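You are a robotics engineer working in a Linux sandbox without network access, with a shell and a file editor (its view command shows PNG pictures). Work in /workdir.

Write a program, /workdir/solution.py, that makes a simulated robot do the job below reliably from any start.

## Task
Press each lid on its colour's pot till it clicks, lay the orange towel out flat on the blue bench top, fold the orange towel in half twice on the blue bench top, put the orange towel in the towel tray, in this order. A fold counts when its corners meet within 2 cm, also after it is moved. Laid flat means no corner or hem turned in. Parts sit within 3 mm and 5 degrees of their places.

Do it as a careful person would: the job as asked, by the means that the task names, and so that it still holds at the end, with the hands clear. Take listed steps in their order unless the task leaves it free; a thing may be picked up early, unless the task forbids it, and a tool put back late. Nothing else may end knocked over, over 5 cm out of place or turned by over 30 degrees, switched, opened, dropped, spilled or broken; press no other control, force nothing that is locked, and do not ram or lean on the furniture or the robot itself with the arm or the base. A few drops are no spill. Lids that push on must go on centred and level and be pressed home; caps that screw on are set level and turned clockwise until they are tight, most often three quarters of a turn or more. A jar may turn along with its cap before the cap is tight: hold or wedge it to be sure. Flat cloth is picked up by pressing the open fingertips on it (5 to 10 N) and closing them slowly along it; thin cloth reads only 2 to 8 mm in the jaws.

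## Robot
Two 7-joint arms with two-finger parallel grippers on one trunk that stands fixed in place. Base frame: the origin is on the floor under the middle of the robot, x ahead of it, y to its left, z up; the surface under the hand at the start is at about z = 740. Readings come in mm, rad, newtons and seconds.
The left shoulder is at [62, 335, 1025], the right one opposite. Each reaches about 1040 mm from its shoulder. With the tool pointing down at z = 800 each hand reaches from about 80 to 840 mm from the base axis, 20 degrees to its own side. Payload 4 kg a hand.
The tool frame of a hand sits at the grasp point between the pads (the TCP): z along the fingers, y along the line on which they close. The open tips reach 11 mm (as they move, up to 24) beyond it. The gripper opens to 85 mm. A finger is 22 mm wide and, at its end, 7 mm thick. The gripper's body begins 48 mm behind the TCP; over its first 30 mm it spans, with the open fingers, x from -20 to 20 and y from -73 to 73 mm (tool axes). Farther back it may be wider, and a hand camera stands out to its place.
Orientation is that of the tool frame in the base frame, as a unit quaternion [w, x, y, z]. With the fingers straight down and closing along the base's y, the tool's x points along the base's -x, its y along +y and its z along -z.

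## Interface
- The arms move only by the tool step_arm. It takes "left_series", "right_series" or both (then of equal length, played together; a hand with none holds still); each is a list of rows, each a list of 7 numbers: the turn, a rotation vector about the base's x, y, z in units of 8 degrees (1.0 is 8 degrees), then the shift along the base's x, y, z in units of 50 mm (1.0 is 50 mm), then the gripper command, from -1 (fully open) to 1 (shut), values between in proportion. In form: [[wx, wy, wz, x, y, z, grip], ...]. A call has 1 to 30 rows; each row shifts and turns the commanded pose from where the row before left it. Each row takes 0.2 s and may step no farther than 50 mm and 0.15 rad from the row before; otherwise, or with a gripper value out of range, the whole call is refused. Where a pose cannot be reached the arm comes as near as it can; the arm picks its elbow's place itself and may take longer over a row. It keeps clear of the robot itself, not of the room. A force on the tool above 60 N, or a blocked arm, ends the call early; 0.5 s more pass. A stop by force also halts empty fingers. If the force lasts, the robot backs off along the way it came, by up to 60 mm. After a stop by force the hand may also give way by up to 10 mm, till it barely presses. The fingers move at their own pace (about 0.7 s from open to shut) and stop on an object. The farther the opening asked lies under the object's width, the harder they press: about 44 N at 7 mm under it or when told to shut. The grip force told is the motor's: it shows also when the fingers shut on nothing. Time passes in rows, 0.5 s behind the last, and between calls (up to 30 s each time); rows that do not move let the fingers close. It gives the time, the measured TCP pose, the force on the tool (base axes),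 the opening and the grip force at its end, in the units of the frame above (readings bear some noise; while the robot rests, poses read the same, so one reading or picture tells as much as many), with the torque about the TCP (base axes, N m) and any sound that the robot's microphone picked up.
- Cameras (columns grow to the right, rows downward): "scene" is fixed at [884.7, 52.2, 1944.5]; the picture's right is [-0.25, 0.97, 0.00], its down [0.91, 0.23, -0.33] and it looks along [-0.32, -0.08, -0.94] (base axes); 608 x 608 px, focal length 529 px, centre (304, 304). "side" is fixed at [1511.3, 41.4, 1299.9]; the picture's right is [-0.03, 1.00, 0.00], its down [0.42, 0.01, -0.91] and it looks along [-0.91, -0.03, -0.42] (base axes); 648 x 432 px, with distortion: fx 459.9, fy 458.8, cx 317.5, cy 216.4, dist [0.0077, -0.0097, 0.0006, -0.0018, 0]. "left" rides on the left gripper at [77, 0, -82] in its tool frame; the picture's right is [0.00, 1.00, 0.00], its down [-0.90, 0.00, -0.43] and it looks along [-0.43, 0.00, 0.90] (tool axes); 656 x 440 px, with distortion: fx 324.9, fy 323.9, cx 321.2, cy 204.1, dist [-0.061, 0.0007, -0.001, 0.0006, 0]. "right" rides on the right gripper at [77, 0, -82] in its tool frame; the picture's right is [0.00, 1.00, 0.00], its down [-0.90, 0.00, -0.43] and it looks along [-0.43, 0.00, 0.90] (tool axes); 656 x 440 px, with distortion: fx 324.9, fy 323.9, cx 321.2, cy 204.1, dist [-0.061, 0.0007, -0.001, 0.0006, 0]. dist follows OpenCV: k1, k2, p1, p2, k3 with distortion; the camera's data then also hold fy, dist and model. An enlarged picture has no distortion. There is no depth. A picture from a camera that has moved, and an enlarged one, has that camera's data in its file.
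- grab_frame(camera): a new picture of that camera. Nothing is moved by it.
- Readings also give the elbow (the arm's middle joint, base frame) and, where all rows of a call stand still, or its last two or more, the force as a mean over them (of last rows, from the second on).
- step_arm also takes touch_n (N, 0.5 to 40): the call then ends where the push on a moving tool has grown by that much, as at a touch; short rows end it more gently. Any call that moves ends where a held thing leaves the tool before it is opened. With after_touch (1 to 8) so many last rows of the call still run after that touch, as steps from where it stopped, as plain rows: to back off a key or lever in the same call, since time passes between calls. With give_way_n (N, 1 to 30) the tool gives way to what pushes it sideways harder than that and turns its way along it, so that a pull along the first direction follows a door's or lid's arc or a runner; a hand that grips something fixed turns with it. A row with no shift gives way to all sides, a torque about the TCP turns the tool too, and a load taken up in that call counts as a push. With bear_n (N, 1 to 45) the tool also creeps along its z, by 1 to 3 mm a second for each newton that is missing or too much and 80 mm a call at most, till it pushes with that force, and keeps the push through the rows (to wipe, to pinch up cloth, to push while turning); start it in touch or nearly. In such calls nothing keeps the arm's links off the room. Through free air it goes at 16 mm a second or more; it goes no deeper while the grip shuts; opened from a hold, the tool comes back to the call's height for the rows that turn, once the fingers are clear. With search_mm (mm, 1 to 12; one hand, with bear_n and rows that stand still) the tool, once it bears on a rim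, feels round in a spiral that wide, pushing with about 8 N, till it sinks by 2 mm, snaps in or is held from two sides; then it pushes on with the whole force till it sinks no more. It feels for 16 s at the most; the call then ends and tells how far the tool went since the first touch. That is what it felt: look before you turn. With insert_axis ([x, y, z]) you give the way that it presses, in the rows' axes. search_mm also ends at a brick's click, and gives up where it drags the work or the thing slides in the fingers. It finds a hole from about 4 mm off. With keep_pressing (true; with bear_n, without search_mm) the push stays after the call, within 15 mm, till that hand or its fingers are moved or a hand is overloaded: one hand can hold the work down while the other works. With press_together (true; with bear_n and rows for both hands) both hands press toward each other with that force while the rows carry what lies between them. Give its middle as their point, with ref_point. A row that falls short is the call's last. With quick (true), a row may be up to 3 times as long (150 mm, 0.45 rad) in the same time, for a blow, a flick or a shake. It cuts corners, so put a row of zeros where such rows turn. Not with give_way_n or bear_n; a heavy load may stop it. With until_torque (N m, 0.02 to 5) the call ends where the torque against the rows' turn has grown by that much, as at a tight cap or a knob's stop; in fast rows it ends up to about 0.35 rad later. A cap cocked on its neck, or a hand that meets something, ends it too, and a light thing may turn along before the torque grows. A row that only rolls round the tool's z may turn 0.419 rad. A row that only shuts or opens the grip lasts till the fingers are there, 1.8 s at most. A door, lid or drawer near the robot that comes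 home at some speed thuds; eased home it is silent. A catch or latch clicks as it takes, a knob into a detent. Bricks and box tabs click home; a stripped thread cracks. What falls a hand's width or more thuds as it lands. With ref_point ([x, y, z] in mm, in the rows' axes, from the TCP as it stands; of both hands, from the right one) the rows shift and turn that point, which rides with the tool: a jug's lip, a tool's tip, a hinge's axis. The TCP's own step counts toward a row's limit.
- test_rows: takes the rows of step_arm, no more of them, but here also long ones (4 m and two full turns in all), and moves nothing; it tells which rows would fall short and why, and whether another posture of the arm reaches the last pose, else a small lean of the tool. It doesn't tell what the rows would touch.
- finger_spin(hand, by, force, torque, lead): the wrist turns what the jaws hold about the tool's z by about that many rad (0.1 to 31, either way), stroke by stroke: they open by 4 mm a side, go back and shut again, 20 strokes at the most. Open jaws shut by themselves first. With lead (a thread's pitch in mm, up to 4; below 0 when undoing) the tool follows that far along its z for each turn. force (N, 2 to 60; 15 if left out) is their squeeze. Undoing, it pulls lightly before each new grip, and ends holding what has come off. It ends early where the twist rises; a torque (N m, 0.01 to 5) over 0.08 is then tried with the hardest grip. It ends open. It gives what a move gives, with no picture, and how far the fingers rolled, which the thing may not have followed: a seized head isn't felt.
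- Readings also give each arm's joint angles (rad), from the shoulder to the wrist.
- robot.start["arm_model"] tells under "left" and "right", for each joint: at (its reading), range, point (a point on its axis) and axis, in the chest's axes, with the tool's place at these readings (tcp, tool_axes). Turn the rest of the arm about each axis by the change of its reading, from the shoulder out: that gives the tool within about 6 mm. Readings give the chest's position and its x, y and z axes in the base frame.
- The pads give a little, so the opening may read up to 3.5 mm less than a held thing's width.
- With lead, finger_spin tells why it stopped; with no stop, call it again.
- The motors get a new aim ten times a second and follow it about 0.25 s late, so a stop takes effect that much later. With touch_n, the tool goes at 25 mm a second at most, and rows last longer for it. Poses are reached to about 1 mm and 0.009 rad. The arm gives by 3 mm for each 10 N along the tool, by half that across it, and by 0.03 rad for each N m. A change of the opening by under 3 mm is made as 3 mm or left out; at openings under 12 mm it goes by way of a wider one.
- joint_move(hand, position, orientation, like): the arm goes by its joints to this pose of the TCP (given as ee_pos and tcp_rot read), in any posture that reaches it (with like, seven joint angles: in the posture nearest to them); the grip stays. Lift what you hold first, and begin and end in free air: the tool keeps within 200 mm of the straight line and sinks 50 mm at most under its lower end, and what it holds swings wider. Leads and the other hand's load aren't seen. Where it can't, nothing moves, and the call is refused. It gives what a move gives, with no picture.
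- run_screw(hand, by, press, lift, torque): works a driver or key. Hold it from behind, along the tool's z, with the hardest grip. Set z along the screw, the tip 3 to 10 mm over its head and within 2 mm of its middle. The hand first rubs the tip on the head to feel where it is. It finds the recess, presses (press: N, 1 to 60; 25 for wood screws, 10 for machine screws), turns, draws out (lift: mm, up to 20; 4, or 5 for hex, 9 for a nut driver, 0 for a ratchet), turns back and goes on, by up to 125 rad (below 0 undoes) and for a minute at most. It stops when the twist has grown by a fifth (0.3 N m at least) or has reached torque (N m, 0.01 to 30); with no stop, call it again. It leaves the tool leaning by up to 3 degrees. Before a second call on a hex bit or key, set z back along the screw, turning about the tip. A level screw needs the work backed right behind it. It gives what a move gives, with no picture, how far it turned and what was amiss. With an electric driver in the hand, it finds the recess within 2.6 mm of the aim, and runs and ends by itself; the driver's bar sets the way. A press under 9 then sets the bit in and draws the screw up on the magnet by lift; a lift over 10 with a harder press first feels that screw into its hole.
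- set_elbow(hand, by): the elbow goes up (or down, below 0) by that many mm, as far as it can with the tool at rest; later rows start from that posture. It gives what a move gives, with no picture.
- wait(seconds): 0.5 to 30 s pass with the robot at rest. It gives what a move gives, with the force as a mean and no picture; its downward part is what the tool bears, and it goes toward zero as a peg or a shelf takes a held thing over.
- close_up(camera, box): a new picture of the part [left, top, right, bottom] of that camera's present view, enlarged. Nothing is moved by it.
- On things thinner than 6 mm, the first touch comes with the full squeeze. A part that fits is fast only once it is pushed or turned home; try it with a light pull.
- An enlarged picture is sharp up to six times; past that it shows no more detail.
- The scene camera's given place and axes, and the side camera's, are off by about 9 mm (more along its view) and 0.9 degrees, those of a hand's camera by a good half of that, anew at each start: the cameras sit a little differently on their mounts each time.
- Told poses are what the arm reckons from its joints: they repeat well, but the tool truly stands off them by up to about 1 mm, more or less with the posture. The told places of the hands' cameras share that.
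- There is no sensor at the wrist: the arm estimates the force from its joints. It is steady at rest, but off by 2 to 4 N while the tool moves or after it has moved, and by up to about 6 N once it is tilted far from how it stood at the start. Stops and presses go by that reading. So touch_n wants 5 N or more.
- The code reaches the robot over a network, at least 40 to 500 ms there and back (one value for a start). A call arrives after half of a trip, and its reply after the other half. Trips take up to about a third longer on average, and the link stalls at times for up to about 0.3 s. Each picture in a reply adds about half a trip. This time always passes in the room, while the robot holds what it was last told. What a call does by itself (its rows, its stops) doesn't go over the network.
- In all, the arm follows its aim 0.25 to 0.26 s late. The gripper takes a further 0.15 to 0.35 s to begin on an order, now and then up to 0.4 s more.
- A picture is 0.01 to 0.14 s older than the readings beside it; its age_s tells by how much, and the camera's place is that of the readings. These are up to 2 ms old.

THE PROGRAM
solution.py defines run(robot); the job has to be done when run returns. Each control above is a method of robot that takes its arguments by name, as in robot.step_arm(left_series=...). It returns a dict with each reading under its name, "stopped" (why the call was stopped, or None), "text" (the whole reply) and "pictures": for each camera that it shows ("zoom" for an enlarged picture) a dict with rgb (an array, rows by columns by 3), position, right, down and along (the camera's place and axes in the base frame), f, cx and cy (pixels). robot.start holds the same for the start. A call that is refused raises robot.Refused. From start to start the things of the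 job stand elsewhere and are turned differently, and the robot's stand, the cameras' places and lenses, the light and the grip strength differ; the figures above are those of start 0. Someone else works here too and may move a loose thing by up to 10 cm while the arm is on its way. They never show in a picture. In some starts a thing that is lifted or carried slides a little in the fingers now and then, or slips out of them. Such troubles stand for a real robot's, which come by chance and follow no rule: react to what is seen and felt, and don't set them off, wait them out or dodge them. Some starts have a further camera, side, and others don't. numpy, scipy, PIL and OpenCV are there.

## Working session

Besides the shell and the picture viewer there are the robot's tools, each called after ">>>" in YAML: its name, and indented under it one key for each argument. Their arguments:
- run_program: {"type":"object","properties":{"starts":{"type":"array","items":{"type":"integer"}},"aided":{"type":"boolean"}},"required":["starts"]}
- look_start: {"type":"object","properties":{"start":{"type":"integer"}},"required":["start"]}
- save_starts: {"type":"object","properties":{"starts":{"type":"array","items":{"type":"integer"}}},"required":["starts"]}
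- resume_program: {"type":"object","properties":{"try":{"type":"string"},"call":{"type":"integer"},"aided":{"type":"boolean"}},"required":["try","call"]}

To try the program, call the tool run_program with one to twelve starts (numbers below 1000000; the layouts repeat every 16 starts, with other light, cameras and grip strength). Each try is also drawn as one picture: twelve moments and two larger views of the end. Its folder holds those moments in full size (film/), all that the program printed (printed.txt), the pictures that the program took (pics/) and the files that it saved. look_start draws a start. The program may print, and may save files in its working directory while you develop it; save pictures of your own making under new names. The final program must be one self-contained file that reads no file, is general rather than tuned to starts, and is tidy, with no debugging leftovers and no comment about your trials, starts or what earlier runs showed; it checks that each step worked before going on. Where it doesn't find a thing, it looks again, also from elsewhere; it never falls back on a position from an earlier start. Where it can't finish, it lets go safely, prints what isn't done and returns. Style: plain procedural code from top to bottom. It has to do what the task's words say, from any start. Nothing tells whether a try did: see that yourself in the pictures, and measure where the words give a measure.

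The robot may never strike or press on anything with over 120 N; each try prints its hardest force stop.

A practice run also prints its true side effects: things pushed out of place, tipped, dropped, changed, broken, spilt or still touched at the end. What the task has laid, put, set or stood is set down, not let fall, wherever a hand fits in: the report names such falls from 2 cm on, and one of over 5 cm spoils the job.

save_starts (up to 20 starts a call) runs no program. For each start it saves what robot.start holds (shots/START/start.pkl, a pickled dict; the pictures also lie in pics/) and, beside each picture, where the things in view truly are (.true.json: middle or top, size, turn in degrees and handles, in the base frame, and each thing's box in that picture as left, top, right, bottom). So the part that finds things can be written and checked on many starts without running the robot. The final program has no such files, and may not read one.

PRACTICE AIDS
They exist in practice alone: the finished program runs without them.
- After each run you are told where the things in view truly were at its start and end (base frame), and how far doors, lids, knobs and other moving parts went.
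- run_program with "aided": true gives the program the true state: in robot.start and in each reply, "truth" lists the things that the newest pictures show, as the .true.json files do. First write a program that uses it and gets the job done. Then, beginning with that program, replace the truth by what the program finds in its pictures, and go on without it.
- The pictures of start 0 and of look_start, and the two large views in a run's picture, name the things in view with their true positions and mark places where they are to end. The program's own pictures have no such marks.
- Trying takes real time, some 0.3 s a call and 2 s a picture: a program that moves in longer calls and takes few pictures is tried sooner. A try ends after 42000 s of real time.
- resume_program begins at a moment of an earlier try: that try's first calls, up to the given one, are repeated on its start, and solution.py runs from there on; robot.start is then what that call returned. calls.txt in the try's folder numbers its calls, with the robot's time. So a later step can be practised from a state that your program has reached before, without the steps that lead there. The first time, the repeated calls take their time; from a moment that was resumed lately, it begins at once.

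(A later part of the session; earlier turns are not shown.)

>>> run_program:
  starts: [144,145,146,147,148,149,150,151,152,153,154,155]
  aided: true

```text
start 144: the program ran to its end; ended at 741 s after 401 calls; force stops 0; side effects: none; picture: runs/108_start144/film.png
truly, at the start (base frame, mm): red pot lid middle [600.0, -494.0, 746.0], turned -144.0 degrees; yellow pot lid middle [489.0, -548.0, 746.0], turned -126.0 degrees; green pot lid middle [332.0, -488.0, 746.0], turned 11.0 degrees; purple pot lid middle [433.0, -651.0, 746.0], turned 5.0 degrees; orange towel middle [563.0, -28.0, 757.0], its own corners [[536.0, -58.0, 741.0], [634.0, -135.0, 743.0], [642.0, -44.0, 741.0], [527.0, 131.0, 741.0]], 31% lying open; blue bench top top [680.0, -100.0, 740.0], turned -90.0 degrees; tray top [636.0, 304.0, 744.0], turned -97.0 degrees; towel tray middle [636.0, 304.0, 757.0], turned -97.0 degrees
truly, at the end (base frame, mm): red pot lid middle [406.0, -400.0, 783.0], turned -139.0 degrees; yellow pot lid middle [482.0, -400.0, 783.0], turned -108.0 degrees; green pot lid middle [558.0, -400.0, 783.0], turned 31.0 degrees; purple pot lid middle [634.0, -400.0, 783.0], turned 39.0 degrees; orange towel middle [454.0, -99.0, 730.0], its own corners [[315.0, 42.0, 647.0], [318.0, -249.0, 648.0], [659.0, -240.0, 745.0], [644.0, 33.0, 741.0]], 79% lying open; blue bench top top [680.0, -100.0, 740.0], turned -90.0 degrees; tray top [636.0, 304.0, 744.0], turned -97.0 degrees; towel tray middle [636.0, 304.0, 757.0], turned -97.0 degrees
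Stopped, as hard stop. Not done: spreading and folding the towel and putting it in the tray

start 145: the program ran to its end; ended at 804 s after 402 calls; force stops 0; side effects: none; picture: runs/108_start145/film.png
truly, at the start (base frame, mm): red pot lid middle [498.0, -451.0, 746.0], turned -143.0 degrees; yellow pot lid middle [761.0, -437.0, 746.0], turned 164.0 degrees; green pot lid middle [372.0, -310.0, 746.0], turned 126.0 degrees; purple pot lid middle [460.0, -353.0, 746.0], turned -104.0 degrees; orange towel middle [543.0, 25.0, 758.0], its own corners [[528.0, -24.0, 741.0], [603.0, -65.0, 762.0], [643.0, 60.0, 741.0], [446.0, 154.0, 741.0]], 26% lying open; blue bench top top [680.0, 50.0, 740.0], turned -90.0 degrees; tray top [537.0, 434.0, 744.0], turned -109.0 degrees; towel tray middle [537.0, 434.0, 757.0], turned -109.0 degrees
truly, at the end (base frame, mm): red pot lid middle [406.0, -250.0, 783.0], turned -114.0 degrees; yellow pot lid middle [482.0, -250.0, 783.0], turned -174.0 degrees; green pot lid middle [558.0, -250.0, 783.0], turned 130.0 degrees; purple pot lid middle [634.0, -250.0, 783.0], turned -94.0 degrees; orange towel middle [504.0, 42.0, 753.0], its own corners [[398.0, -5.0, 741.0], [437.0, -17.0, 741.0], [519.0, 1.0, 757.0], [405.0, -11.0, 749.0]], 22% lying open; blue bench top top [680.0, 50.0, 740.0], turned -90.0 degrees; tray top [537.0, 434.0, 744.0], turned -109.0 degrees; towel tray middle [537.0, 434.0, 757.0], turned -109.0 degrees
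Stopped, as the towel could not be laid out flat in time. Not done: spreading and folding the towel and putting it in the tray

start 146: the program ran to its end; ended at 779 s after 384 calls; force stops 0; side effects: none; picture: runs/108_start146/film.png
truly, at the start (base frame, mm): red pot lid middle [431.0, -436.0, 746.0], turned 5.0 degrees; yellow pot lid middle [819.0, -180.0, 746.0], turned 13.0 degrees; green pot lid middle [610.0, -366.0, 746.0], turned -86.0 degrees; purple pot lid middle [599.0, -488.0, 746.0], turned 81.0 degrees; orange towel middle [607.0, 52.0, 758.0], its own corners [[592.0, 24.0, 741.0], [704.0, -25.0, 754.0], [681.0, 61.0, 744.0], [508.0, 205.0, 741.0]], 30% lying open; blue bench top top [680.0, 50.0, 740.0], turned -90.0 degrees; tray top [601.0, 435.0, 744.0], turned -78.0 degrees; towel tray middle [601.0, 435.0, 757.0], turned -78.0 degrees
truly, at the end (base frame, mm): red pot lid middle [406.0, -250.0, 783.0], turned 34.0 degrees; yellow pot lid middle [482.0, -250.0, 783.0], turned 20.0 degrees; green pot lid middle [558.0, -250.0, 783.0], turned -72.0 degrees; purple pot lid middle [634.0, -250.0, 783.0], turned 109.0 degrees; orange towel middle [532.0, -132.0, 758.0], its own corners [[452.0, -25.0, 741.0], [509.0, -263.0, 803.0], [473.0, -290.0, 783.0], [411.0, -56.0, 741.0]], 35% lying open; blue bench top top [680.0, 50.0, 740.0], turned -90.0 degrees; tray top [601.0, 435.0, 744.0], turned -78.0 degrees; towel tray middle [601.0, 435.0, 757.0], turned -78.0 degrees
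Stopped, as hard stop. Not done: spreading and folding the towel and putting it in the tray

start 147: the program ran to its end; ended at 726 s after 368 calls; force stops 0; side effects: none; picture: runs/108_start147/film.png
truly, at the start (base frame, mm): red pot lid middle [631.0, -178.0, 746.0], turned 45.0 degrees; yellow pot lid middle [507.0, -486.0, 746.0], turned -10.0 degrees; green pot lid middle [360.0, -393.0, 746.0], turned 75.0 degrees; purple pot lid middle [351.0, -485.0, 746.0], turned -122.0 degrees; orange towel middle [548.0, 20.0, 758.0], its own corners [[542.0, 2.0, 741.0], [555.0, -84.0, 748.0], [647.0, -23.0, 767.0], [589.0, 148.0, 741.0]], 25% lying open; blue bench top top [580.0, 50.0, 740.0], turned -90.0 degrees; tray top [439.0, 381.0, 744.0], turned -79.0 degrees; towel tray middle [439.0, 381.0, 757.0], turned -79.0 degrees
truly, at the end (base frame, mm): red pot lid middle [306.0, -250.0, 783.0], turned 49.0 degrees; yellow pot lid middle [382.0, -250.0, 783.0], turned 23.0 degrees; green pot lid middle [458.0, -250.0, 783.0], turned 98.0 degrees; purple pot lid middle [534.0, -250.0, 783.0], turned -84.0 degrees; orange towel middle [524.0, -10.0, 742.0], its own corners [[733.0, 141.0, 741.0], [676.0, -77.0, 741.0], [319.0, -169.0, 751.0], [311.0, 105.0, 761.0]], 96% lying open; blue bench top top [580.0, 50.0, 740.0], turned -90.0 degrees; tray top [439.0, 381.0, 744.0], turned -79.0 degrees; towel tray middle [439.0, 381.0, 757.0], turned -79.0 degrees
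Stopped, as the towel could not be laid out flat in time. Not done: spreading and folding the towel and putting it in the tray

start 148: the program ran to its end; ended at 758 s after 396 calls; force stops 0; side effects: none; picture: runs/108_start148/film.png
truly, at the start (base frame, mm): red pot lid middle [694.0, -304.0, 746.0], turned -39.0 degrees; yellow pot lid middle [335.0, -465.0, 746.0], turned -63.0 degrees; green pot lid middle [338.0, -373.0, 746.0], turned -167.0 degrees; purple pot lid middle [452.0, -411.0, 746.0], turned 47.0 degrees; orange towel middle [583.0, -15.0, 757.0], its own corners [[570.0, -38.0, 741.0], [593.0, -122.0, 756.0], [676.0, -27.0, 741.0], [590.0, 126.0, 741.0]], 28% lying open; blue bench top top [630.0, 0.0, 740.0], turned -90.0 degrees; tray top [594.0, 427.0, 744.0], turned -110.0 degrees
truly, at the end (base frame, mm): red pot lid middle [356.0, -300.0, 783.0], turned -35.0 degrees; yellow pot lid middle [432.0, -300.0, 783.0], turned -31.0 degrees; green pot lid middle [508.0, -300.0, 783.0], turned -154.0 degrees; purple pot lid middle [584.0, -300.0, 783.0], turned 61.0 degrees; orange towel middle [522.0, -14.0, 742.0], its own corners [[313.0, -171.0, 743.0], [299.0, 124.0, 741.0], [736.0, 137.0, 745.0], [726.0, -147.0, 751.0]], 98% lying open; blue bench top top [630.0, 0.0, 740.0], turned -90.0 degrees; tray top [594.0, 427.0, 744.0], turned -110.0 degrees; towel tray middle [594.0, 427.0, 757.0], turned -110.0 degrees
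Stopped, as hard stop. Not done: spreading and folding the towel and putting it in the tray

start 149: the program ran to its end; ended at 770 s after 409 calls; force stops 0; side effects: none; picture: runs/108_start149/film.png
truly, at the start (base frame, mm): red pot lid middle [565.0, -431.0, 746.0], turned -174.0 degrees; yellow pot lid middle [342.0, -514.0, 746.0], turned -98.0 degrees; green pot lid middle [631.0, -531.0, 746.0], turned -125.0 degrees; purple pot lid middle [439.0, -500.0, 746.0], turned -137.0 degrees; orange towel middle [502.0, -14.0, 757.0], its own corners [[492.0, -43.0, 741.0], [533.0, -120.0, 751.0], [621.0, -6.0, 741.0], [462.0, 133.0, 741.0]], 28% lying open; blue bench top top [630.0, -50.0, 740.0], turned -90.0 degrees; tray top [523.0, 333.0, 744.0], turned -70.0 degrees; towel tray middle [523.0, 333.0, 757.0], turned -70.0 degrees
truly, at the end (base frame, mm): red pot lid middle [356.0, -350.0, 783.0], turned -166.0 degrees; yellow pot lid middle [432.0, -350.0, 783.0], turned -66.0 degrees; green pot lid middle [508.0, -350.0, 783.0], turned -107.0 degrees; purple pot lid middle [584.0, -350.0, 783.0], turned -115.0 degrees; orange towel middle [513.0, -17.0, 744.0], its own corners [[351.0, -176.0, 747.0], [363.0, 117.0, 741.0], [673.0, 141.0, 744.0], [694.0, -151.0, 747.0]], 76% lying open; blue bench top top [630.0, -50.0, 740.0], turned -90.0 degrees; tray top [523.0, 333.0, 744.0], turned -70.0 degrees; towel tray middle [523.0, 333.0, 757.0], turned -70.0 degrees
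Stopped, as hard stop. Not done: spreading and folding the towel and putting it in the tray

start 150: the program ran to its end; ended at 773 s after 374 calls; force stops 0; side effects: none; picture: runs/108_start150/film.png
truly, at the start (base frame, mm): red pot lid middle [733.0, -423.0, 746.0], turned -67.0 degrees; yellow pot lid middle [546.0, -400.0, 746.0], turned -9.0 degrees; green pot lid middle [559.0, -503.0, 746.0], turned 49.0 degrees; purple pot lid middle [451.0, -428.0, 746.0], turned -126.0 degrees; orange towel middle [578.0, -1.0, 758.0], its own corners [[554.0, -37.0, 741.0], [601.0, -111.0, 757.0], [671.0, 5.0, 741.0], [549.0, 113.0, 741.0]], 24% lying open; blue bench top top [630.0, 0.0, 740.0], turned -90.0 degrees; tray top [552.0, 352.0, 744.0], turned -79.0 degrees; towel tray middle [552.0, 352.0, 757.0], turned -79.0 degrees
truly, at the end (base frame, mm): red pot lid middle [356.0, -300.0, 783.0], turned -53.0 degrees; yellow pot lid middle [432.0, -300.0, 783.0], turned 4.0 degrees; green pot lid middle [508.0, -300.0, 783.0], turned 72.0 degrees; purple pot lid middle [584.0, -300.0, 783.0], turned -109.0 degrees; orange towel middle [496.0, -37.0, 747.0], its own corners [[339.0, -87.0, 741.0], [337.0, -76.0, 742.0], [582.0, -99.0, 752.0], [523.0, -110.0, 743.0]], 35% lying open; blue bench top top [630.0, 0.0, 740.0], turned -90.0 degrees; tray top [552.0, 352.0, 744.0], turned -79.0 degrees; towel tray middle [552.0, 352.0, 757.0], turned -79.0 degrees
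Stopped, as the towel did not come out neatly folded. Not done: spreading and folding the towel and putting it in the tray

start 151: the program ran to its end; ended at 889 s after 424 calls; force stops 0; side effects: none; picture: runs/108_start151/film.png
truly, at the start (base frame, mm): red pot lid middle [575.0, -395.0, 746.0], turned -95.0 degrees; yellow pot lid middle [826.0, -334.0, 746.0], turned -10.0 degrees; green pot lid middle [630.0, -537.0, 746.0], turned 75.0 degrees; purple pot lid middle [419.0, -382.0, 746.0], turned 176.0 degrees; orange towel middle [576.0, 68.0, 756.0], its own corners [[563.0, 50.0, 741.0], [583.0, -34.0, 753.0], [650.0, 58.0, 741.0], [552.0, 213.0, 741.0]], 28% lying open; blue bench top top [680.0, 0.0, 740.0], turned -90.0 degrees; tray top [626.0, 357.0, 744.0], turned -102.0 degrees; towel tray middle [626.0, 357.0, 757.0], turned -102.0 degrees
truly, at the end (base frame, mm): red pot lid middle [406.0, -300.0, 783.0], turned -90.0 degrees; yellow pot lid middle [482.0, -300.0, 783.0], turned -6.0 degrees; green pot lid middle [558.0, -300.0, 783.0], turned 99.0 degrees; purple pot lid middle [634.0, -300.0, 783.0], turned -168.0 degrees; orange towel middle [642.0, 9.0, 751.0], its own corners [[593.0, -194.0, 741.0], [569.0, 60.0, 750.0], [619.0, 171.0, 741.0], [486.0, 93.0, 741.0]], 43% lying open; blue bench top top [680.0, 0.0, 740.0], turned -90.0 degrees; tray top [626.0, 357.0, 744.0], turned -102.0 degrees; towel tray middle [626.0, 357.0, 757.0], turned -102.0 degrees
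Stopped, as hard stop. Not done: spreading and folding the towel and putting it in the tray

start 152: the program ran to its end; ended at 753 s after 394 calls; force stops 2, the hardest at 75 N; side effects: none; picture: runs/108_start152/film.png
truly, at the start (base frame, mm): red pot lid middle [741.0, -435.0, 746.0], turned 127.0 degrees; yellow pot lid middle [644.0, -541.0, 746.0], turned 89.0 degrees; green pot lid middle [291.0, -541.0, 746.0], turned 87.0 degrees; purple pot lid middle [446.0, -523.0, 746.0], turned 172.0 degrees; orange towel middle [520.0, -45.0, 757.0], its own corners [[506.0, -64.0, 741.0], [517.0, -148.0, 755.0], [611.0, -63.0, 741.0], [531.0, 110.0, 741.0]], 26% lying open; blue bench top top [580.0, -100.0, 740.0], turned -90.0 degrees; tray top [529.0, 254.0, 744.0], turned -66.0 degrees; towel tray middle [529.0, 254.0, 757.0], turned -66.0 degrees
truly, at the end (base frame, mm): red pot lid middle [306.0, -400.0, 783.0], turned 120.0 degrees; yellow pot lid middle [382.0, -400.0, 783.0], turned 97.0 degrees; green pot lid middle [458.0, -400.0, 783.0], turned 119.0 degrees; purple pot lid middle [534.0, -400.0, 783.0], turned -170.0 degrees; orange towel middle [432.0, -230.0, 754.0], its own corners [[524.0, -130.0, 750.0], [389.0, -175.0, 741.0], [389.0, -302.0, 741.0], [436.0, -340.0, 750.0]], 28% lying open; blue bench top top [580.0, -100.0, 740.0], turned -90.0 degrees; tray top [529.0, 254.0, 744.0], turned -66.0 degrees; towel tray middle [529.0, 254.0, 757.0], turned -66.0 degrees
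Stopped, as hard stop. Not done: spreading and folding the towel and putting it in the tray

start 153: the program ran to its end; ended at 698 s after 366 calls; force stops 0; side effects: none; picture: runs/108_start153/film.png
truly, at the start (base frame, mm): red pot lid middle [569.0, -550.0, 746.0], turned 15.0 degrees; yellow pot lid middle [754.0, -382.0, 746.0], turned 174.0 degrees; green pot lid middle [707.0, -514.0, 746.0], turned -136.0 degrees; purple pot lid middle [472.0, -515.0, 746.0], turned 153.0 degrees; orange towel middle [623.0, -16.0, 758.0], its own corners [[634.0, -37.0, 741.0], [691.0, -107.0, 758.0], [699.0, -28.0, 741.0], [551.0, 97.0, 741.0]], 29% lying open; blue bench top top [680.0, -100.0, 740.0], turned -90.0 degrees; tray top [592.0, 329.0, 744.0], turned -95.0 degrees
truly, at the end (base frame, mm): red pot lid middle [406.0, -400.0, 783.0], turned 27.0 degrees; yellow pot lid middle [482.0, -400.0, 783.0], turned 171.0 degrees; green pot lid middle [558.0, -400.0, 783.0], turned -127.0 degrees; purple pot lid middle [634.0, -400.0, 783.0], turned 171.0 degrees; orange towel middle [486.0, -143.0, 747.0], its own corners [[444.0, -228.0, 743.0], [461.0, 3.0, 743.0], [661.0, -25.0, 748.0], [627.0, -302.0, 746.0]], 58% lying open; blue bench top top [680.0, -100.0, 740.0], turned -90.0 degrees; tray top [592.0, 329.0, 744.0], turned -95.0 degrees; towel tray middle [592.0, 329.0, 757.0], turned -95.0 degrees
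Stopped, as the towel could not be laid out flat in time. Not done: spreading and folding the towel and putting it in the tray

start 154: the program ran to its end; ended at 749 s after 407 calls; force stops 0; side effects: none; picture: runs/108_start154/film.png
truly, at the start (base frame, mm): red pot lid middle [668.0, -519.0, 746.0], turned -130.0 degrees; yellow pot lid middle [880.0, -292.0, 746.0], turned 36.0 degrees; green pot lid middle [554.0, -595.0, 746.0], turned -128.0 degrees; purple pot lid middle [539.0, -485.0, 746.0], turned 51.0 degrees; orange towel middle [585.0, -89.0, 757.0], its own corners [[602.0, -108.0, 741.0], [659.0, -170.0, 758.0], [666.0, -44.0, 741.0], [489.0, 5.0, 741.0]], 28% lying open; blue bench top top [730.0, -50.0, 740.0], turned -90.0 degrees; tray top [673.0, 253.0, 744.0], turned -90.0 degrees; towel tray middle [673.0, 253.0, 757.0], turned -90.0 degrees
truly, at the end (base frame, mm): red pot lid middle [456.0, -350.0, 783.0], turned -115.0 degrees; yellow pot lid middle [532.0, -350.0, 783.0], turned 21.0 degrees; green pot lid middle [608.0, -350.0, 783.0], turned -102.0 degrees; purple pot lid middle [684.0, -350.0, 783.0], turned 68.0 degrees; orange towel middle [504.0, -93.0, 730.0], its own corners [[360.0, 50.0, 647.0], [363.0, -238.0, 649.0], [710.0, -237.0, 745.0], [707.0, 48.0, 741.0]], 80% lying open; blue bench top top [730.0, -50.0, 740.0], turned -90.0 degrees; tray top [673.0, 253.0, 744.0], turned -90.0 degrees
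Stopped, as hard stop. Not done: spreading and folding the towel and putting it in the tray

start 155: the program ran to its end; ended at 749 s after 380 calls; force stops 0; side effects: none; picture: runs/108_start155/film.png
truly, at the start (base frame, mm): red pot lid middle [490.0, -620.0, 746.0], turned 123.0 degrees; yellow pot lid middle [467.0, -480.0, 746.0], turned -156.0 degrees; green pot lid middle [603.0, -478.0, 746.0], turned 152.0 degrees; purple pot lid middle [742.0, -420.0, 746.0], turned 123.0 degrees; orange towel middle [526.0, 40.0, 758.0], its own corners [[538.0, 14.0, 741.0], [595.0, -42.0, 751.0], [594.0, 102.0, 741.0], [411.0, 119.0, 741.0]], 24% lying open; blue bench top top [630.0, -50.0, 740.0], turned -90.0 degrees; tray top [454.0, 350.0, 744.0], turned -85.0 degrees; towel tray middle [454.0, 350.0, 757.0], turned -85.0 degrees
truly, at the end (base frame, mm): red pot lid middle [356.0, -350.0, 783.0], turned 152.0 degrees; yellow pot lid middle [432.0, -350.0, 783.0], turned -138.0 degrees; green pot lid middle [508.0, -350.0, 783.0], turned 165.0 degrees; purple pot lid middle [584.0, -350.0, 783.0], turned 128.0 degrees; orange towel middle [464.0, 67.0, 756.0], its own corners [[437.0, -106.0, 742.0], [434.0, -24.0, 741.0], [424.0, 201.0, 741.0], [462.0, 135.0, 746.0]], 27% lying open; blue bench top top [630.0, -50.0, 740.0], turned -90.0 degrees; tray top [454.0, 350.0, 744.0], turned -85.0 degrees; towel tray middle [454.0, 350.0, 757.0], turned -85.0 degrees
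Stopped, as hard stop. Not done: spreading and folding the towel and putting it in the tray
```

```bash
cd /workdir; cat dev/story.py | head -30; python3 dev/story.py '108*' 2>&1 | cut -c1-200 | head -230
```

```text
"""story.py RUNGLOB: the towel part of a trace, short"""
import sys,glob,re,numpy as np
for run in sorted(glob.glob('/workdir/runs/'+sys.argv[1])):
    print('==',run[14:]); t=0; n=0; on=False; tw=None; pre=None; ex=''; head=''
    for l in open(run+'/trace.txt'):
        l=l.rstrip(); m=re.search(r' t=([\d.]+)',l)
        if m: t=float(m[1])
        if re.match(r'\d+ ',l): n=int(l.split()[0]); head=l.split()[2]
        if l.startswith('     towel'): tw=np.array(eval(l[11:l.index('open')]))
        if l.startswith('## tray'): on=True
        if not on and 'all' not in sys.argv: continue
        c=lambda x:re.sub(r'array|np.float64|\s+(?=[\s\],])|\.(?=[,\] ])|(?<=\[) +','',x)
        if l.startswith('## examine'):
            f=re.findall(r'\]\), array\(\[([^\]]*)\]',l); ex=round(max(map(float,f[0].split(','))),1) if f else None
        elif l.startswith('## pinched'):
            p=np.array(re.search(r'\[([^\]]*)\]',l)[1].split(),float); d=np.linalg.norm(tw[:,:2]-p,axis=1) if tw is not None else [0]
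            w=l.split(' w ')[1].split(); print(f'   {n} t{t:.0f} pinch {l.split()[2][0]} c{np.argmin(d)}@{min(d):.0f} flaw {ex} w {w[0]} lean {w[4]} tw {w[6]}'); ex=''
        elif l.startswith('## LOST'): print(n,f't{t:.0f} LOST',re.findall(r'in (\w+)',l))
        elif l.startswith('## peaks'): print('  ',n,'peaks',re.findall(r'\), ([\d.]+), (?:np.float64\()?(-?[\d.]+)\)?, (\d+)\)',l)[:3])
        elif l.startswith('## taut'): print('  ',l[3:].split('[')[0])
        elif l.startswith('## REPORT'):
            if 'overview' in l or 'smoothed' in l: o=eval(l[l.index('[['):]); print('  ',n,l[10:l.index('[[')],[q[2] for q in o])
        elif l.startswith('## shape'):
            x=c(l[9:]); sz=re.findall(r'\[([^\]]*)\]',x)
            if float(sz[-1].split()[0])<60 and float(x.split()[-1])<7 and x!=pre: print('      shape',x)
            pre=x
        elif l.startswith('## undist'):
            if np.min(eval(l[15:].replace('None','0')))<.97: print('  ',n,c(l[3:]))
        elif l.startswith(('## ACTION','## STAGE','## strip','## tray','## keeper','## strokes','REF')): print(n,f't{t:.0f}',c(l[3:])[:110])
        elif '!!' in l and 'changed by as much' not in l and 'pushes with' not in l: print('  ',n,head[:40],l.strip()[3:130])
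== 108_start144
149 t209 tray [636 303] -7 [301 240]
152 t213 strip 321.0 [-371 165]
   158 overview hems 125 209 sides 189 91 diag 107 287 top 807.0 open 0.31  [1, 3, 1, 1]
158 t217 ACTION 0 []
   167 t244 pinch r c3@27 flaw 0.5 w 2.5 lean 0 tw -178
172 t260 keeper right True 2.5 [0.6, 2.0]
   180 t278 pinch l c0@53 flaw 0.4 w 2.5 lean 0 tw 134
   taut False 384 
   189 raise_elbow<lay_as_triangle<take_hem_by_ right hand out of reach, approached as far as the arm can: row 1
   192 peaks [('0.5', '0.99', '211'), ('1.2', '-0.76', '44'), ('1.5', '-0.69', '122')]
   200 t318 pinch l c2@25 flaw 0.5 w 2.5 lean 1 tw 178
   taut False 254 
   214 overview hems 292 290 sides 354 353 diag 453 463 top 746.0 open 0.8  [5, 1, -93, -92]
      shape [490 -101] 2 [332.7 285.8] [0 9] [5.8 0.9 1.2 1.8] 1.5
214 t348 ACTION draw
   224 overview hems 286 294 sides 436 433 diag 519 526 top 747.0 open 1.0  [5, 1, 4, 1]
      shape [554 -107] 1 [431.7 286.6] [0.5 3.3] [3.9 3.1 4.2 0.1] 1.6
224 t370 STAGE flat
   236 t393 pinch l c2@196 flaw  w 2.5 lean 4 tw 180
   236 t393 pinch r c3@198 flaw  w 2.5 lean 4 tw 180
   245 overview hems 294 295 sides 5 5 diag 295 294 top 752.0 open 0.51  [1, 1, 6, 4]
245 t414 STAGE fold1
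      shape [463 -20] 89 [290.7 208.2] [6 0.8] [4.3 3.5 1.3 0.8] 1.3
   256 t434 pinch r c3@38 flaw  w 7.1 lean 6 tw 180
   256 t434 pinch l c0@203 flaw  w 2.8 lean 6 tw 82
   282 overview hems 4 5 sides 6 11 diag 8 8 top 759.0 open 0.26  [3, 1, 1, 4]
282 t466 STAGE fold2
285 t471 tray [636 304] -7 [301 240]
      shape [453 -90] 2 [210.3 143.8] [2.7 1.6] [2.2 1 5.8 8.3] 3.6
   295 t492 pinch l c0@227 flaw  w 4.3 lean 6 tw 90
   305 overview hems 12 10 sides 8 10 diag 4 19 top 774.0 open 0.24  [7, 6, 5, 12]
      shape [635 330] 0 [203.1 147.1] [27.2 4.3] [10.1 1.2 10.1 3.7] 3.3
305 t509 LOST ['see_to_towel', 'put_in_tray']
   314 overview hems 12 10 sides 8 10 diag 4 19 top 774.0 open 0.24  [7, 6, 5, 12]
      shape [637 330] 0 [202.2 145.4] [27.9 6.1] [10.2 0.9 9.4 3.7] 3.4
314 t528 ACTION 0 []
   323 t555 pinch r c3@13 flaw 0.9 w 2.5 lean 22 tw -178
328 t569 keeper right False 2.5 [0.4, 1.7]
   340 overview hems 190 31 sides 118 245 diag 88 271 top 794.0 open 0.31  [1, 6, 3, 7]
340 t597 ACTION 0 []
   348 t620 pinch r c1@25 flaw 0.3 w 2.5 lean 0 tw 179
354 t637 keeper right True 2.5 [1.8, 1.7]
   362 t657 pinch l c3@41 flaw 1.8 w 2.5 lean 0 tw 90
   taut False 390 
   371 raise_elbow<lay_as_triangle<take_hem_by_ right hand out of reach, approached as far as the arm can: row 1
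   374 peaks [('0.4', '0.99', '230'), ('1.4', '0.29', '392'), ('1.5', '-0.87', '43')]
   382 t694 pinch l c0@25 flaw 0.4 w 2.5 lean 0 tw 178
   taut False 255 
   396 overview hems 291 273 sides 342 355 diag 455 441 top 750.0 open 0.79  [-93, -92, 5, 1]
      shape [497 -97] 1 [323.2 284.9] [0.2 3.4] [14.6 0.1 2.9 3] 1.5
396 t725 ACTION draw
== 108_start145
189 t297 tray [537 434] -19 [301 240]
192 t303 strip 321.0 [-219 272]
   195 overview hems 88 218 sides 196 133 diag 142 270 top 797.0 open 0.26  [1, 22, 1, 1]
195 t306 ACTION 0 []
   204 t328 pinch r c3@24 flaw 0.4 w 2.5 lean 0 tw 180
209 t344 keeper right True 2.5 [0.4]
   217 t364 pinch l c1@50 flaw 0.4 w 1.9 lean 0 tw 133
   taut False 389 
   226 raise_elbow<lay_as_triangle<take_hem_by_ right hand out of reach, approached as far as the arm can: row 1
   229 peaks [('0.7', '0.99', '236'), ('0.9', '0.28', '393'), ('1.2', '-0.08', '327')]
   237 t414 pinch l c2@22 flaw 0.5 w 2.5 lean 0 tw -179
   taut False 257 
   251 overview hems 294 295 sides 356 350 diag 458 462 top 748.0 open 0.81  [8, 3, -92, -92]
      shape [492 26] 1 [334 288.7] [0.8 9.2] [4 0.4 2.3 0.6] 1.2
251 t448 ACTION draw
   261 overview hems 290 298 sides 436 435 diag 525 526 top 749.0 open 1.0  [9, 4, 1, 1]
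      shape [555 27] 0 [432.9 288.6] [4.4 1.5] [1.3 2.7 2.9 0.9] 1.3
261 t473 STAGE flat
   273 t504 pinch l c2@199 flaw  w 2.5 lean 4 tw 180
   273 t504 pinch r c3@198 flaw  w 1.9 lean 4 tw 180
   282 overview hems 296 298 sides 2 4 diag 299 295 top 752.0 open 0.51  [1, 1, 2, 2]
282 t526 STAGE fold1
      shape [466 27] 89 [292.6 209.2] [5.7 1.2] [3.8 3.6 1.4 0.5] 1.3
   293 t549 pinch r c0@39 flaw  w 5.3 lean 6 tw 180
   293 t549 pinch l c0@207 flaw  w 1.9 lean 6 tw 82
   319 overview hems 8 4 sides 3 10 diag 5 9 top 762.0 open 0.26  [3, 1, 1, 4]
319 t586 STAGE fold2
322 t592 tray [538 434] -19 [301 240]
      shape [453 25] -1 [211.3 142.3] [5.3 4.9] [0.6 0.2 8.2 1.4] 3.8
   325 undisturbed 0.953
   329 t607 pinch l c0@226 flaw  w 4.3 lean 6 tw 90
   342 overview hems 12 12 sides 7 10 diag 5 19 top 783.0 open 0.23  [7, 6, 5, 11]
      shape [549 460] -15 [200.2 146.5] [16.6 13.3] [2.9 0.2 12.3 10.2] 2.2
342 t631 LOST ['see_to_towel', 'put_in_tray']
   351 overview hems 12 12 sides 7 10 diag 5 19 top 783.0 open 0.23  [7, 6, 5, 11]
      shape [551 460] -14 [200.4 145] [18.8 14.2] [4.6 1.9 11.9 9.3] 2.5
351 t650 ACTION 0 []
   361 t681 pinch r c0@9 flaw 0.8 w 3.1 lean 28 tw -170
   376 overview hems 9 73 sides 28 70 diag 68 36 top 782.0 open 0.23  [1, 4, 1, 1]
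376 t723 ACTION 0 []
   386 t755 pinch r c1@23 flaw 1.5 w 4.0 lean 0 tw -90
   401 overview hems 41 115 sides 12 85 diag 122 34 top 792.0 open 0.22  [1, 1, 17, 9]
== 108_start146
161 t246 tray [601 434] 12 [300 239]
164 t250 strip 322.0 [-220 286]
   170 overview hems 123 225 sides 200 90 diag 96 302 top 798.0 open 0.3  [1, 14, 4, 1]
170 t256 ACTION 0 [[(([511, 205]), 0.6), (([708, 73]), 2.0)]]
   176 t282 pinch l c3@24 flaw  w 2.3 lean 14 tw 180
   176 t282 pinch r c2@33 flaw  w 2.3 lean 22 tw -170
   taut True 218 
   190 overview hems 272 289 sides 349 321 diag 443 429 top 750.0 open 0.72  [1, 1, -135, -113]
      shape [472 18] -5 [303.7 286.9] [27.9 4.1] [2.8 1.6 4.9 16.4] 1.2
190 t315 ACTION draw
   200 overview hems 272 293 sides 434 404 diag 524 485 top 751.0 open 0.98  [1, 1, 7, 1]
      shape [559 32] 1 [431.1 289.1] [0.2 8.2] [3.7 3.1 1 17.1] 1.3
200 t342 ACTION draw
   210 overview hems 272 293 sides 435 405 diag 525 486 top 751.0 open 0.98  [1, 1, 7, 1]
      shape [559 32] 1 [431.4 289.4] [0.1 7.5] [3.3 2.8 0.8 16.9] 1.2
210 t368 ACTION smooth
210 t368 strokes -1 []
210 t368 strokes 1 ['right']
   216 smoothed hems 270 292 sides 435 405 diag 525 485 top 750.0 open 0.99  [1, 1, 7, 1]
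   220 overview hems 270 292 sides 435 405 diag 525 485 top 750.0 open 1.0  [1, 1, 7, 1]
      shape [577 16] -1 [430.6 289.9] [2.3 4.3] [3.5 3.1 0.6 14.4] 1.3
220 t395 ACTION 1 [[(([365, 163]), 0.4), (([359, -127]), 0.6)], [(([359, -127]), 0.6), (([365, 163]), 0.4)], [(([795, 1
   226 t419 pinch l c0@20 flaw  w 2.0 lean 18 tw 179
   226 t419 pinch r c1@31 flaw  w 2.0 lean 16 tw -170
   taut True 226 
   240 overview hems 280 295 sides 352 356 diag 463 449 top 747.0 open 0.77  [-102, -93, 1, 1]
      shape [481 22] -2 [323.3 289.9] [8 10.2] [3.8 2.8 0.4 3.3] 1.2
240 t451 ACTION draw
   250 overview hems 282 293 sides 434 417 diag 525 501 top 760.0 open 1.0  [3, 20, 1, 1]
      shape [558 35] 0 [432.3 291.5] [3 1.6] [3 4.7 13.1 1.3] 1.2
250 t478 ACTION draw
   260 overview hems 282 293 sides 434 416 diag 525 501 top 760.0 open 1.0  [3, 20, 1, 1]
      shape [560 36] -1 [432.4 291] [3.9 3.4] [3.2 4.9 12.9 2] 1.1
260 t506 ACTION smooth
260 t506 strokes -1 ['right']
   266 smoothed hems 289 293 sides 434 427 diag 525 513 top 759.0 open 1.0  [2, 19, 1, 1]
266 t524 strokes 1 []
   270 overview hems 289 293 sides 434 427 diag 525 513 top 759.0 open 1.0  [2, 19, 1, 1]
      shape [560 35] -1 [432.3 290.9] [5.3 0.7] [3.3 4.8 0.9 2.3] 1.2
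270 t534 STAGE flat
   282 t561 pinch l c0@193 flaw  w 2.0 lean 4 tw -180
   282 t561 pinch r c1@189 flaw  w 2.3 lean 4 tw -180
   291 overview hems 291 295 sides 5 18 diag 299 287 top 761.0 open 0.51  [4, 21, 6, 1]
291 t586 STAGE fold1
      shape [470 34] 90 [294.7 216.2] [4.3 2.4] [4.8 3.8 0.5 0.5] 1.2
   301 t606 pinch r c1@39 flaw  w 2.9 lean 6 tw -180
   301 t606 pinch l c1@212 flaw  w 2.3 lean 6 tw 82
   327 overview hems 40 24 sides 5 27 diag 22 38 top 770.0 open 0.26  [1, 30, 5, 5]
327 t644 STAGE fold2
330 t650 tray [602 429] 12 [300 229]
      shape [467 38] -4 [215.9 146] [8.8 0.2] [2.5 0.6 5 0.3] 1.2
   338 t669 pinch l c1@220 flaw  w 3.2 lean 6 tw 90
   351 overview hems 37 4 sides 7 31 diag 9 34 top 776.0 open 0.25  [5, 27, 11, 10]
      shape [636 487] 14 [221.8 144.1] [5.3 15.2] [8.7 0.5 9.8 9.1] 2.8
351 t690 LOST ['see_to_towel', 'put_in_tray']
   360 overview hems 37 4 sides 7 31 diag 9 34 top 776.0 open 0.25  [5, 27, 11, 10]
      shape [638 488] 14 [221.6 143.4] [3.7 18.1] [8.6 0.5 11.9 7.5] 3.2
360 t710 ACTION 0 []
   369 t741 pinch r c1@12 flaw 0.5 w 2.3 lean 36 tw -141
374 t756 keeper right True 2.3 [0.5]
   382 t772 pinch l c0@123 flaw 0.4 w 2.9 lean 0 tw 134
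== 108_start147
160 t231 tray [443 379] 11 [300 240]
163 t236 strip 225.0 [-219 233]
   166 overview hems 87 182 sides 153 112 diag 111 235 top 792.0 open 0.25  [1, 8, 27, 1]
166 t238 ACTION 0 []
   175 t265 pinch r c3@21 flaw 0.7 w 2.4 lean 0 tw 13
181 t282 keeper right True 2.4 [1.6]
   189 t303 pinch l c1@33 flaw 2.0 w 2.7 lean 0 tw 90
   taut False 389 
   198 raise_elbow<lay_as_triangle<take_hem_by_ right hand out of reach, approached as far as the arm can: row 1
   201 peaks [('0.5', '-0.09', '337'), ('1.2', '-0.47', '25'), ('1.3', '0.72', '425')]
   209 overview hems 265 177 sides 318 286 diag 143 413 top 778.0 open 0.53  [1, 1, 1, 5]
209 t345 ACTION 0 []
   218 t370 pinch r c0@20 flaw 0.4 w 2.4 lean 0 tw 177
223 t384 keeper right True 2.4 [0.5, 2.0, 2.4]
   231 t404 pinch l c2@36 flaw 0.5 w 2.4 lean 0 tw 45
   taut True 367 
   240 raise_elbow<lay_as_triangle<take_hem_by_ right hand out of reach, approached as far as the arm can: row 1
   243 peaks [('0.8', '0.52', '452'), ('1.4', '-0.16', '403'), ('2.0', '0.98', '181')]
   254 overview hems 113 99 sides 338 339 diag 431 255 top 777.0 open 0.56  [3, 4, 18, 2]
254 t451 ACTION 0 []
   263 t477 pinch r c2@27 flaw 0.5 w 3.7 lean 10 tw 30
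269 t494 keeper right True 2.4 [1.0]
   277 t513 pinch l c0@40 flaw 0.8 w 3.7 lean 0 tw 127
   taut False 388 
   286 raise_elbow<lay_as_triangle<take_hem_by_ right hand out of reach, approached as far as the arm can: row 1
   289 peaks [('1.2', '-0.98', '23'), ('1.3', '0.37', '435'), ('1.5', '0.83', '432')]
   297 overview hems 14 190 sides 270 381 diag 387 259 top 786.0 open 0.45  [2, 3, 11, 22]
      shape [571 41] 74 [342.7 213.5] [74.5 61.8] [33 9.1 41.6 8] 6.9
297 t555 ACTION 0 []
   305 t574 pinch l c0@24 flaw 0.6 w 7.1 lean 1 tw -176
310 t590 keeper left False 7.5 [2.1]
   318 t607 pinch r c2@16 flaw 2.2 w 2.4 lean 0 tw -90
   taut False 389 
   327 raise_elbow<lay_as_triangle<take_hem_by_ left hand out of reach, approached as far as the arm can: row 1
   330 peaks [('1.1', '-0.07', '130'), ('1.2', '1.0', '417'), ('1.4', '-0.06', '357')]
   337 overview hems 96 234 sides 318 378 diag 405 242 top 785.0 open 0.46  [2, 4, 2, 21]
337 t641 ACTION 0 [[(([380, -60]), 1.1), (([559, -180]), 2.0)]]
   343 t663 pinch l c3@19 flaw  w 2.4 lean 8 tw 158
   343 t663 pinch r c2@35 flaw  w 3.1 lean 2 tw 0
   taut True 229 
   357 overview hems 227 266 sides 397 306 diag 461 384 top 752.0 open 0.82  [1, 1, -82, -54]
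      shape [400 -5] -4 [356.1 286.2] [49.1 2.3] [11.5 5.6 9.4 39.1] 6.0
357 t694 ACTION draw
   367 overview hems 225 274 sides 424 369 diag 517 408 top 761.0 open 0.96  [1, 1, 11, 21]
      shape [527 -12] 5 [427.7 289.7] [15.6 2.9] [13.2 14.3 2.6 40.9] 5.5
== 108_start148
159 t224 tray [597 425] -20 [301 241]
162 t229 strip 273.0 [-270 261]
   165 overview hems 88 176 sides 165 127 diag 107 248 top 799.0 open 0.28  [1, 16, 1, 1]
165 t232 ACTION 0 []
   174 t256 pinch r c3@28 flaw 0.8 w 2.1 lean 0 tw -168
179 t272 keeper right False 2.1 [1.1, 2.1]
   187 t289 pinch l c0@70 flaw 1.1 w 4.8 lean 0 tw -158
   taut False 385 
   196 raise_elbow<lay_as_triangle<take_hem_by_ right hand out of reach, approached as far as the arm can: row 1
   199 peaks [('0.7', '1.0', '152'), ('1.4', '0.88', '386'), ('1.6', '-0.67', '21')]
   207 overview hems 18 136 sides 324 303 diag 308 327 top 791.0 open 0.35  [1, 3, 1, 1]
207 t332 ACTION 0 []
   215 t347 pinch l c2@22 flaw 0.5 w 2.3 lean 0 tw -179
220 t361 keeper left True 2.3 [1.5, 1.8, 2.3]
   229 t385 pinch r c1@66 flaw 1.4 w 3.2 lean 0 tw -90
   taut False 390 
   238 raise_elbow<lay_as_triangle<take_hem_by_ left hand out of reach, approached as far as the arm can: row 1
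   241 peaks [('0.7', '0.75', '155'), ('1.3', '-0.8', '36'), ('1.4', '0.57', '424')]
   248 overview hems 118 132 sides 361 307 diag 390 252 top 789.0 open 0.41  [5, 2, 5, 1]
248 t419 ACTION 0 []
   257 t443 pinch r c3@21 flaw 0.9 w 2.3 lean 0 tw 163
262 t459 keeper right False 2.3 [0.9, 2.6, 1.4]
   270 t475 pinch l c1@28 flaw 0.8 w 2.3 lean 0 tw -170
   taut False 391 
   279 raise_elbow<lay_as_triangle<take_hem_by_ right hand out of reach, approached as far as the arm can: row 1
   282 peaks [('0.5', '0.17', '317'), ('1.5', '-0.59', '22'), ('1.7', '0.8', '380')]
```

```bash
cd /workdir && python3 dev/fold1stat.py '108*' | cut -c1-150; python3 dev/fold2stat.py '108*' | cut -c1-200; python3 dev/transferstat.py '108*' | cut -c1-220
```

```text
108_start144@224 L 435 ang 1 x 556 z [5, 1, 4, 1]
     l aim   -3  -19 w 2.5 lean 4 near moved   19 far moved  -16
     r aim   -2   17 w 2.5 lean 4 near moved   19 far moved  -19
     => R far-near (  4   0  -3) L (  2  -1  -5)
108_start145@261 L 436 ang -0 x 556 z [9, 4, 1, 1]
     l aim   -0  -21 w 2.5 lean 4 near moved   20 far moved  -16
     r aim   -2   19 w 1.9 lean 4 near moved   19 far moved  -18
     => R far-near (  1  -1  -1) L (  3  -3  -1)
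108_start146@270 L 430 ang -1 x 562 z [2, 19, 1, 1]
     l aim   -2  -19 w 2.0 lean 4 near moved   23 far moved  -17
     r aim   -3   18 w 2.3 lean 4 near moved   21 far moved  -15
     => R far-near ( -6  -9 -15) L ( -1  -4  -3)
108_start149@226 L 433 ang -0 x 522 z [12, 4, 1, 2]
     l aim   -0  -18 w 2.4 lean 4 near moved   20 far moved  -14
     r aim    0   20 w 2.4 lean 4 near moved   20 far moved  -17
     => R far-near (  6   2  -2) L (  4   0  -1)
108_start149@393 L 432 ang -0 x 524 z [7, 1, 4, 7]
108_start150@311 L 435 ang -0 x 526 z [4, 1, 1, 1]
     l aim   -1  -17 w 2.3 lean 4 near moved   21 far moved  -16
     r aim   -1   21 w 2.3 lean 4 near moved   19 far moved  -19
     => R far-near (  2  -2  -1) L (  5   2  -1)
108_start151@279 L 429 ang -0 x 556 z [1, 1, 16, 1]
     l aim   -0  -15 w 2.3 lean 4 near moved   18 far moved  -19
     r aim   -2   18 w 2.3 lean 4 near moved   21 far moved  -15
     => R far-near (  3  -3  -1) L (  2   1  -1)
108_start152@303 L 433 ang -0 x 522 z [12, 2, 1, 2]
     l aim   -0  -20 w 2.5 lean 4 near moved   20 far moved  -15
     r aim    0   18 w 2.5 lean 4 near moved   19 far moved  -18
     => R far-near (  7  -1  -7) L (  6  -2  -1)
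108_start153@218 L 436 ang -1 x 562 z [1, 9, 1, 1]
     l aim   -2  -14 w 2.4 lean 4 near moved   19 far moved  -18
     r aim   -4   20 w 2.4 lean 4 near moved   19 far moved  -19
     => R far-near (  2  -2  -1) L (  4   0  -1)
108_start154@228 L 436 ang 0 x 606 z [3, 4, 1, 1]
     l aim   -0  -21 w 2.4 lean 4 near moved   20 far moved  -16
     r aim   -2   15 w 2.4 lean 4 near moved   20 far moved  -18
     => R far-near (  2  -3  -1) L (  2  -1  -1)
108_start155@265 L 434 ang 2 x 523 z [1, 1, 1, 9]
     l aim   -0  -21 w 2.4 lean 4 near moved   19 far moved  -17
     r aim   -1   13 w 2.4 lean 4 near moved   20 far moved  -17
     => R far-near (  8   7   0) L (  4   6   0)
144@245 B-T (  4   0  -3) b-t (  2  -1  -5)
   257 eased w 7.1 T (-12  -0 -15) B (-10   0 -21)
   263 hang  w 5.3 T ( -3  -1 -17) B (  1  -2 -22) b-t (  6  -3  -3)
   273 down  w 5.3 T ( -6  -3 -15) B ( -3  -2 -21) b ( -1 -36 -31) t ( -5 -28 -34)
   282 end         T (-13 -37 -31) B ( -7 -38 -32) b ( -7 -42 -34) t (-13 -33 -34) MOST 11
145@282 B-T (  1  -1  -1) b-t (  3  -3  -1)
   294 eased w 5.3 T (-12   1 -19) B (-10   1 -25)
   300 hang  w 5.3 T ( -6  -1 -21) B ( -2  -2 -26) b-t (  7   1  -2)
   310 down  w 5.3 T ( -8  -2 -21) B ( -4  -2 -27) b ( -9 -38 -31) t (-15 -30 -35)
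   319 end         T (-12 -35 -32) B ( -9 -34 -33) b ( -8 -42 -35) t (-14 -34 -35) MOST 10
146@291 B-T ( -6  -9 -15) b-t ( -1  -4  -3)
   302 eased w 2.9 T (-10   0   6) B (-12   2 -24)
   308 hang  w 2.9 T ( -6   2   4) B ( -4   0 -27) b-t ( -2 -11   1)
   318 down  w 2.9 T ( -5   1   5) B ( -6  -0 -26) b ( -9 -35 -26) t (-11 -33 -34)
   327 end         T (  3 -10  -5) B ( -7 -12 -30) b ( -9 -36 -30) t (-11 -33 -34) MOST 40
149@247 B-T (  6   2  -2) b-t (  4   0  -1)
   259 eased w 4.0 T (-13   2 -20) B ( -8   3 -25)
   265 hang  w 4.0 T ( -4  -1 -23) B (  2  -2 -26) b-t (  0  -2   1)
   275 down  w 4.0 T ( -8  -1 -21) B ( -3  -1 -25) b ( -8 -35 -28) t (-11 -24 -32)
   284 end         T ( -6 -32 -27) B ( -2 -31 -29) b ( -8 -36 -30) t (-11 -26 -33) MOST 11
150@332 B-T (  2  -2  -1) b-t (  5   2  -1)
   343 eased w 6.4 T ( -9  -2  -9) B (-10   0 -24)
   349 hang  w 6.0 T ( -6  -2 -12) B (148 -116 -230) b-t (160 -36 -19)
   359 down  w 5.6 T ( -7  -2 -10) B (232 -55 -23) b (173 -65 -33) t (-10 -39 -34)
   368 end         T (-12 -31 -33) B (233 -54 -23) b (174 -65 -32) t (-10 -42 -34) MOST 246
151@301 B-T (  3  -3  -1) b-t (  2   1  -1)
   312 eased w 3.6 T (  2   0  -7) B ( -6   2 -23)
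   318 hang  w 3.6 T (  5  -0  -6) B (  3  -2 -24) b-t ( 10  -5 -14)
   328 down  w 3.6 T (  4   0  -7) B ( -1  -2 -24) b ( -7 -33 -28) t ( -8 -13 -32)
   337 end         T ( -5 -24 -22) B (  1 -32 -31) b ( -8 -36 -32) t ( -9 -16 -33) MOST 20
152@324 B-T (  7  -1  -7) b-t (  6  -2  -1)
   336 eased w 7.2 T ( -9  -3  -8) B ( -5   1 -25)
   342 hang  w 7.2 T ( -4  -4 -10) B (204 -116 -237) b-t ( 89  12 -24)
   352 down  w 7.2 T ( -7  -4  -9) B (245 -42 -33) b ( 94 -104 -31) t ( -9 -35 -28)
   365 end         T ( -8 -31 -33) B (267 -40 -33) b (112 -102 -19) t ( 12 -49 -30) MOST 275
153@239 B-T (  2  -2  -1) b-t (  4   0  -1)
   251 eased w 4.3 T (-10   1 -19) B ( -8   1 -24)
   257 hang  w 4.3 T ( -0  -2 -22) B (  3  -2 -25) b-t ( -7  -4  -1)
   267 down  w 4.3 T ( -5  -3 -21) B ( -4  -3 -24) b ( -2 -40 -32) t (-10 -22 -34)
   276 end         T ( -6 -34 -32) B ( -7 -32 -32) b ( -4 -48 -34) t (-13 -31 -35) MOST 19
154@249 B-T (  2  -3  -1) b-t (  2  -1  -1)
   261 eased w 4.8 T (-11   0 -19) B ( -9   0 -24)
   267 hang  w 4.8 T ( -2  -3 -22) B (  2  -4 -26) b-t (  1  -4  -1)
   277 down  w 4.8 T ( -6  -2 -21) B ( -4  -2 -26) b (-10 -36 -31) t (-14 -27 -34)
   286 end         T (-10 -34 -31) B ( -8 -31 -31) b (-10 -39 -34) t (-14 -30 -34) MOST 9
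155@286 B-T (  8   7   0) b-t (  4   6   0)
   297 eased w 3.2 T (-12   1 -22) B (  1   2 -18)
   303 hang  w 3.2 T ( -2  -2 -25) B (  9  -3 -15) b-t (  5 -23 -24)
   313 down  w 3.2 T ( -8  -1 -25) B (  4  -0 -18) b (-11 -37 -34) t (-23  -1 -32)
   322 end         T (-10 -29 -32) B (  5 -23 -28) b (-11 -39 -34) t (-23  -3 -31) MOST 38
108_start144
   285 shape   ang    2 T-t ( -0  -4   3) B-t (  6  -5   2) b-t (  6  -9   0) zt 1 most 11 w 84.9 [453. -90.] 2 [210.3 143.8] [2.7 1.6] [2.2 1.  5.8 8.3] 3.6
   296 eased   ang    2 T-t ( -3  -2   4) B-t (  4  -2   2) b-t (  7  -9   0) zt 1 most 13 w 4.3
   301 laid    ang    0 T-t ( -6   6   7) B-t ( -1   4   2) b-t (  7  -6   1) zt 5 most 19 w 4.0
   305 shape   ang    0 T-t ( -5   6   7) B-t (  0   3   2) b-t (  7  -7   1) zt 5 most 19 w 85.2 [635. 330.] 0 [203.1 147.1] [27.2  4.3] [10.1  1.2 10.1  3.7] 3.3
108_start145
   322 shape   ang   -1 T-t (  2  -1   3) B-t (  5   0   2) b-t (  6  -8   0) zt 1 most 10 w 85.2 [453.  25.] -1 [211.3 142.3] [5.3 4.9] [0.6 0.2 8.2 1.4] 3.8
   330 eased   ang   -1 T-t ( -0   1   3) B-t (  4   1   2) b-t (  7  -8   0) zt 1 most 12 w 4.0
   335 laid    ang    0 T-t (  0  10   6) B-t (  2   4   2) b-t (  6  -8   1) zt 5 most 20 w 4.7
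   342 shape   ang  -15 T-t ( -2  10   6) B-t (  2   5   2) b-t (  8  -6   1) zt 5 most 19 w 85.2 [549. 460.] -15 [200.2 146.5] [16.6 13.3] [ 2.9  0.2 12.3 10.2] 2.2
108_start146
   330 shape   ang   -4 T-t ( 12  24  29) B-t (  3  21   4) b-t (  2  -3   4) zt 1 most 40 w 85.1 [467.  38.] -4 [215.9 146. ] [8.8 0.2] [2.5 0.6 5.  0.3] 1.2
   339 eased   ang   -4 T-t ( 12  24  30) B-t (  2  21   4) b-t (  2  -4   4) zt 1 most 40 w 3.2
   344 laid    ang    0 T-t (  9  26  22) B-t (  1   3   5) b-t (  4  -1   4) zt 5 most 35 w 3.2
   351 shape   ang   14 T-t ( 21  22  22) B-t (  7  -1   6) b-t (  4  -3   5) zt 5 most 37 w 85.1 [636. 487.] 14 [221.8 144.1] [ 5.3 15.2] [8.7 0.5 9.8 9.1] 2.8
108_start149
   287 shape   ang    1 T-t (  5  -6   6) B-t (  9  -5   4) b-t (  3 -10   3) zt 1 most 11 w 84.8 [465. -59.] 1 [208.5 145.6] [5.1 6.1] [1.6 0.6 3.  0.7] 1.7
   296 eased   ang    1 T-t (  2  -5   6) B-t (  7  -6   5) b-t (  3 -11   3) zt 1 most 12 w 8.0
   301 laid    ang    0 T-t ( -3   6   8) B-t (  1  -1   6) b-t (  2  -5   2) zt 5 most 13 w 7.7
   308 shape   ang   15 T-t ( -1   7   8) B-t (  1  -1   6) b-t (  1  -5   2) zt 5 most 13 w 85.1 [502. 374.] 15 [210.4 141.6] [ 5.5 19.2] [7.8 2.1 3.9 2.4] 2.9
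108_start151
   340 shape   ang   -2 T-t (  4  -8  11) B-t ( 11 -16   2) b-t (  2 -20   1) zt 2 most 20 w 85.1 [465. -24.] -2 [211.6 146.9] [13.3 10. ] [2.1 5.2 1.4 0.4] 1.3
   348 eased   ang   -2 T-t (  4  -6  16) B-t ( 12 -15   1) b-t (  3 -20   0) zt 2 most 21 w 3.3
   353 laid    ang    0 T-t ( 16  -2  13) B-t ( 13 -10   0) b-t ( 10 -15  -2) zt 10 most 21 w 2.6
   357 shape   ang    3 T-t ( 15  -3  12) B-t ( 12 -12   0) b-t (  9 -16  -2) zt 10 most 20 w 85.1 [633. 371.] 3 [214.2 146.6] [26.6 24.6] [ 1.2  1.1 13.4  1.4] 2.7
108_start154
   289 shape   ang   -3 T-t (  3  -4   3) B-t (  5  -1   3) b-t (  3  -9   0) zt 1 most 9 w 85.2 [503. -89.] -3 [208.  142.7] [13.7  1.2] [1.5 0.1 4.2 1.7] 1.3
   297 eased   ang   -3 T-t (  0  -2   4) B-t (  4  -1   3) b-t (  3  -9   0) zt 1 most 9 w 7.6
   302 laid    ang    0 T-t ( -2  10   6) B-t (  2   2   2) b-t (  4  -6   1) zt 5 most 18 w 7.2
   309 shape   ang   -6 T-t ( -2  10   6) B-t (  2   2   2) b-t (  5  -6   1) zt 5 most 17 w 85.2 [669. 293.] -6 [212.8 145.4] [ 5.2 10.9] [7.5 4.5 7.8 1.3] 2.4
```

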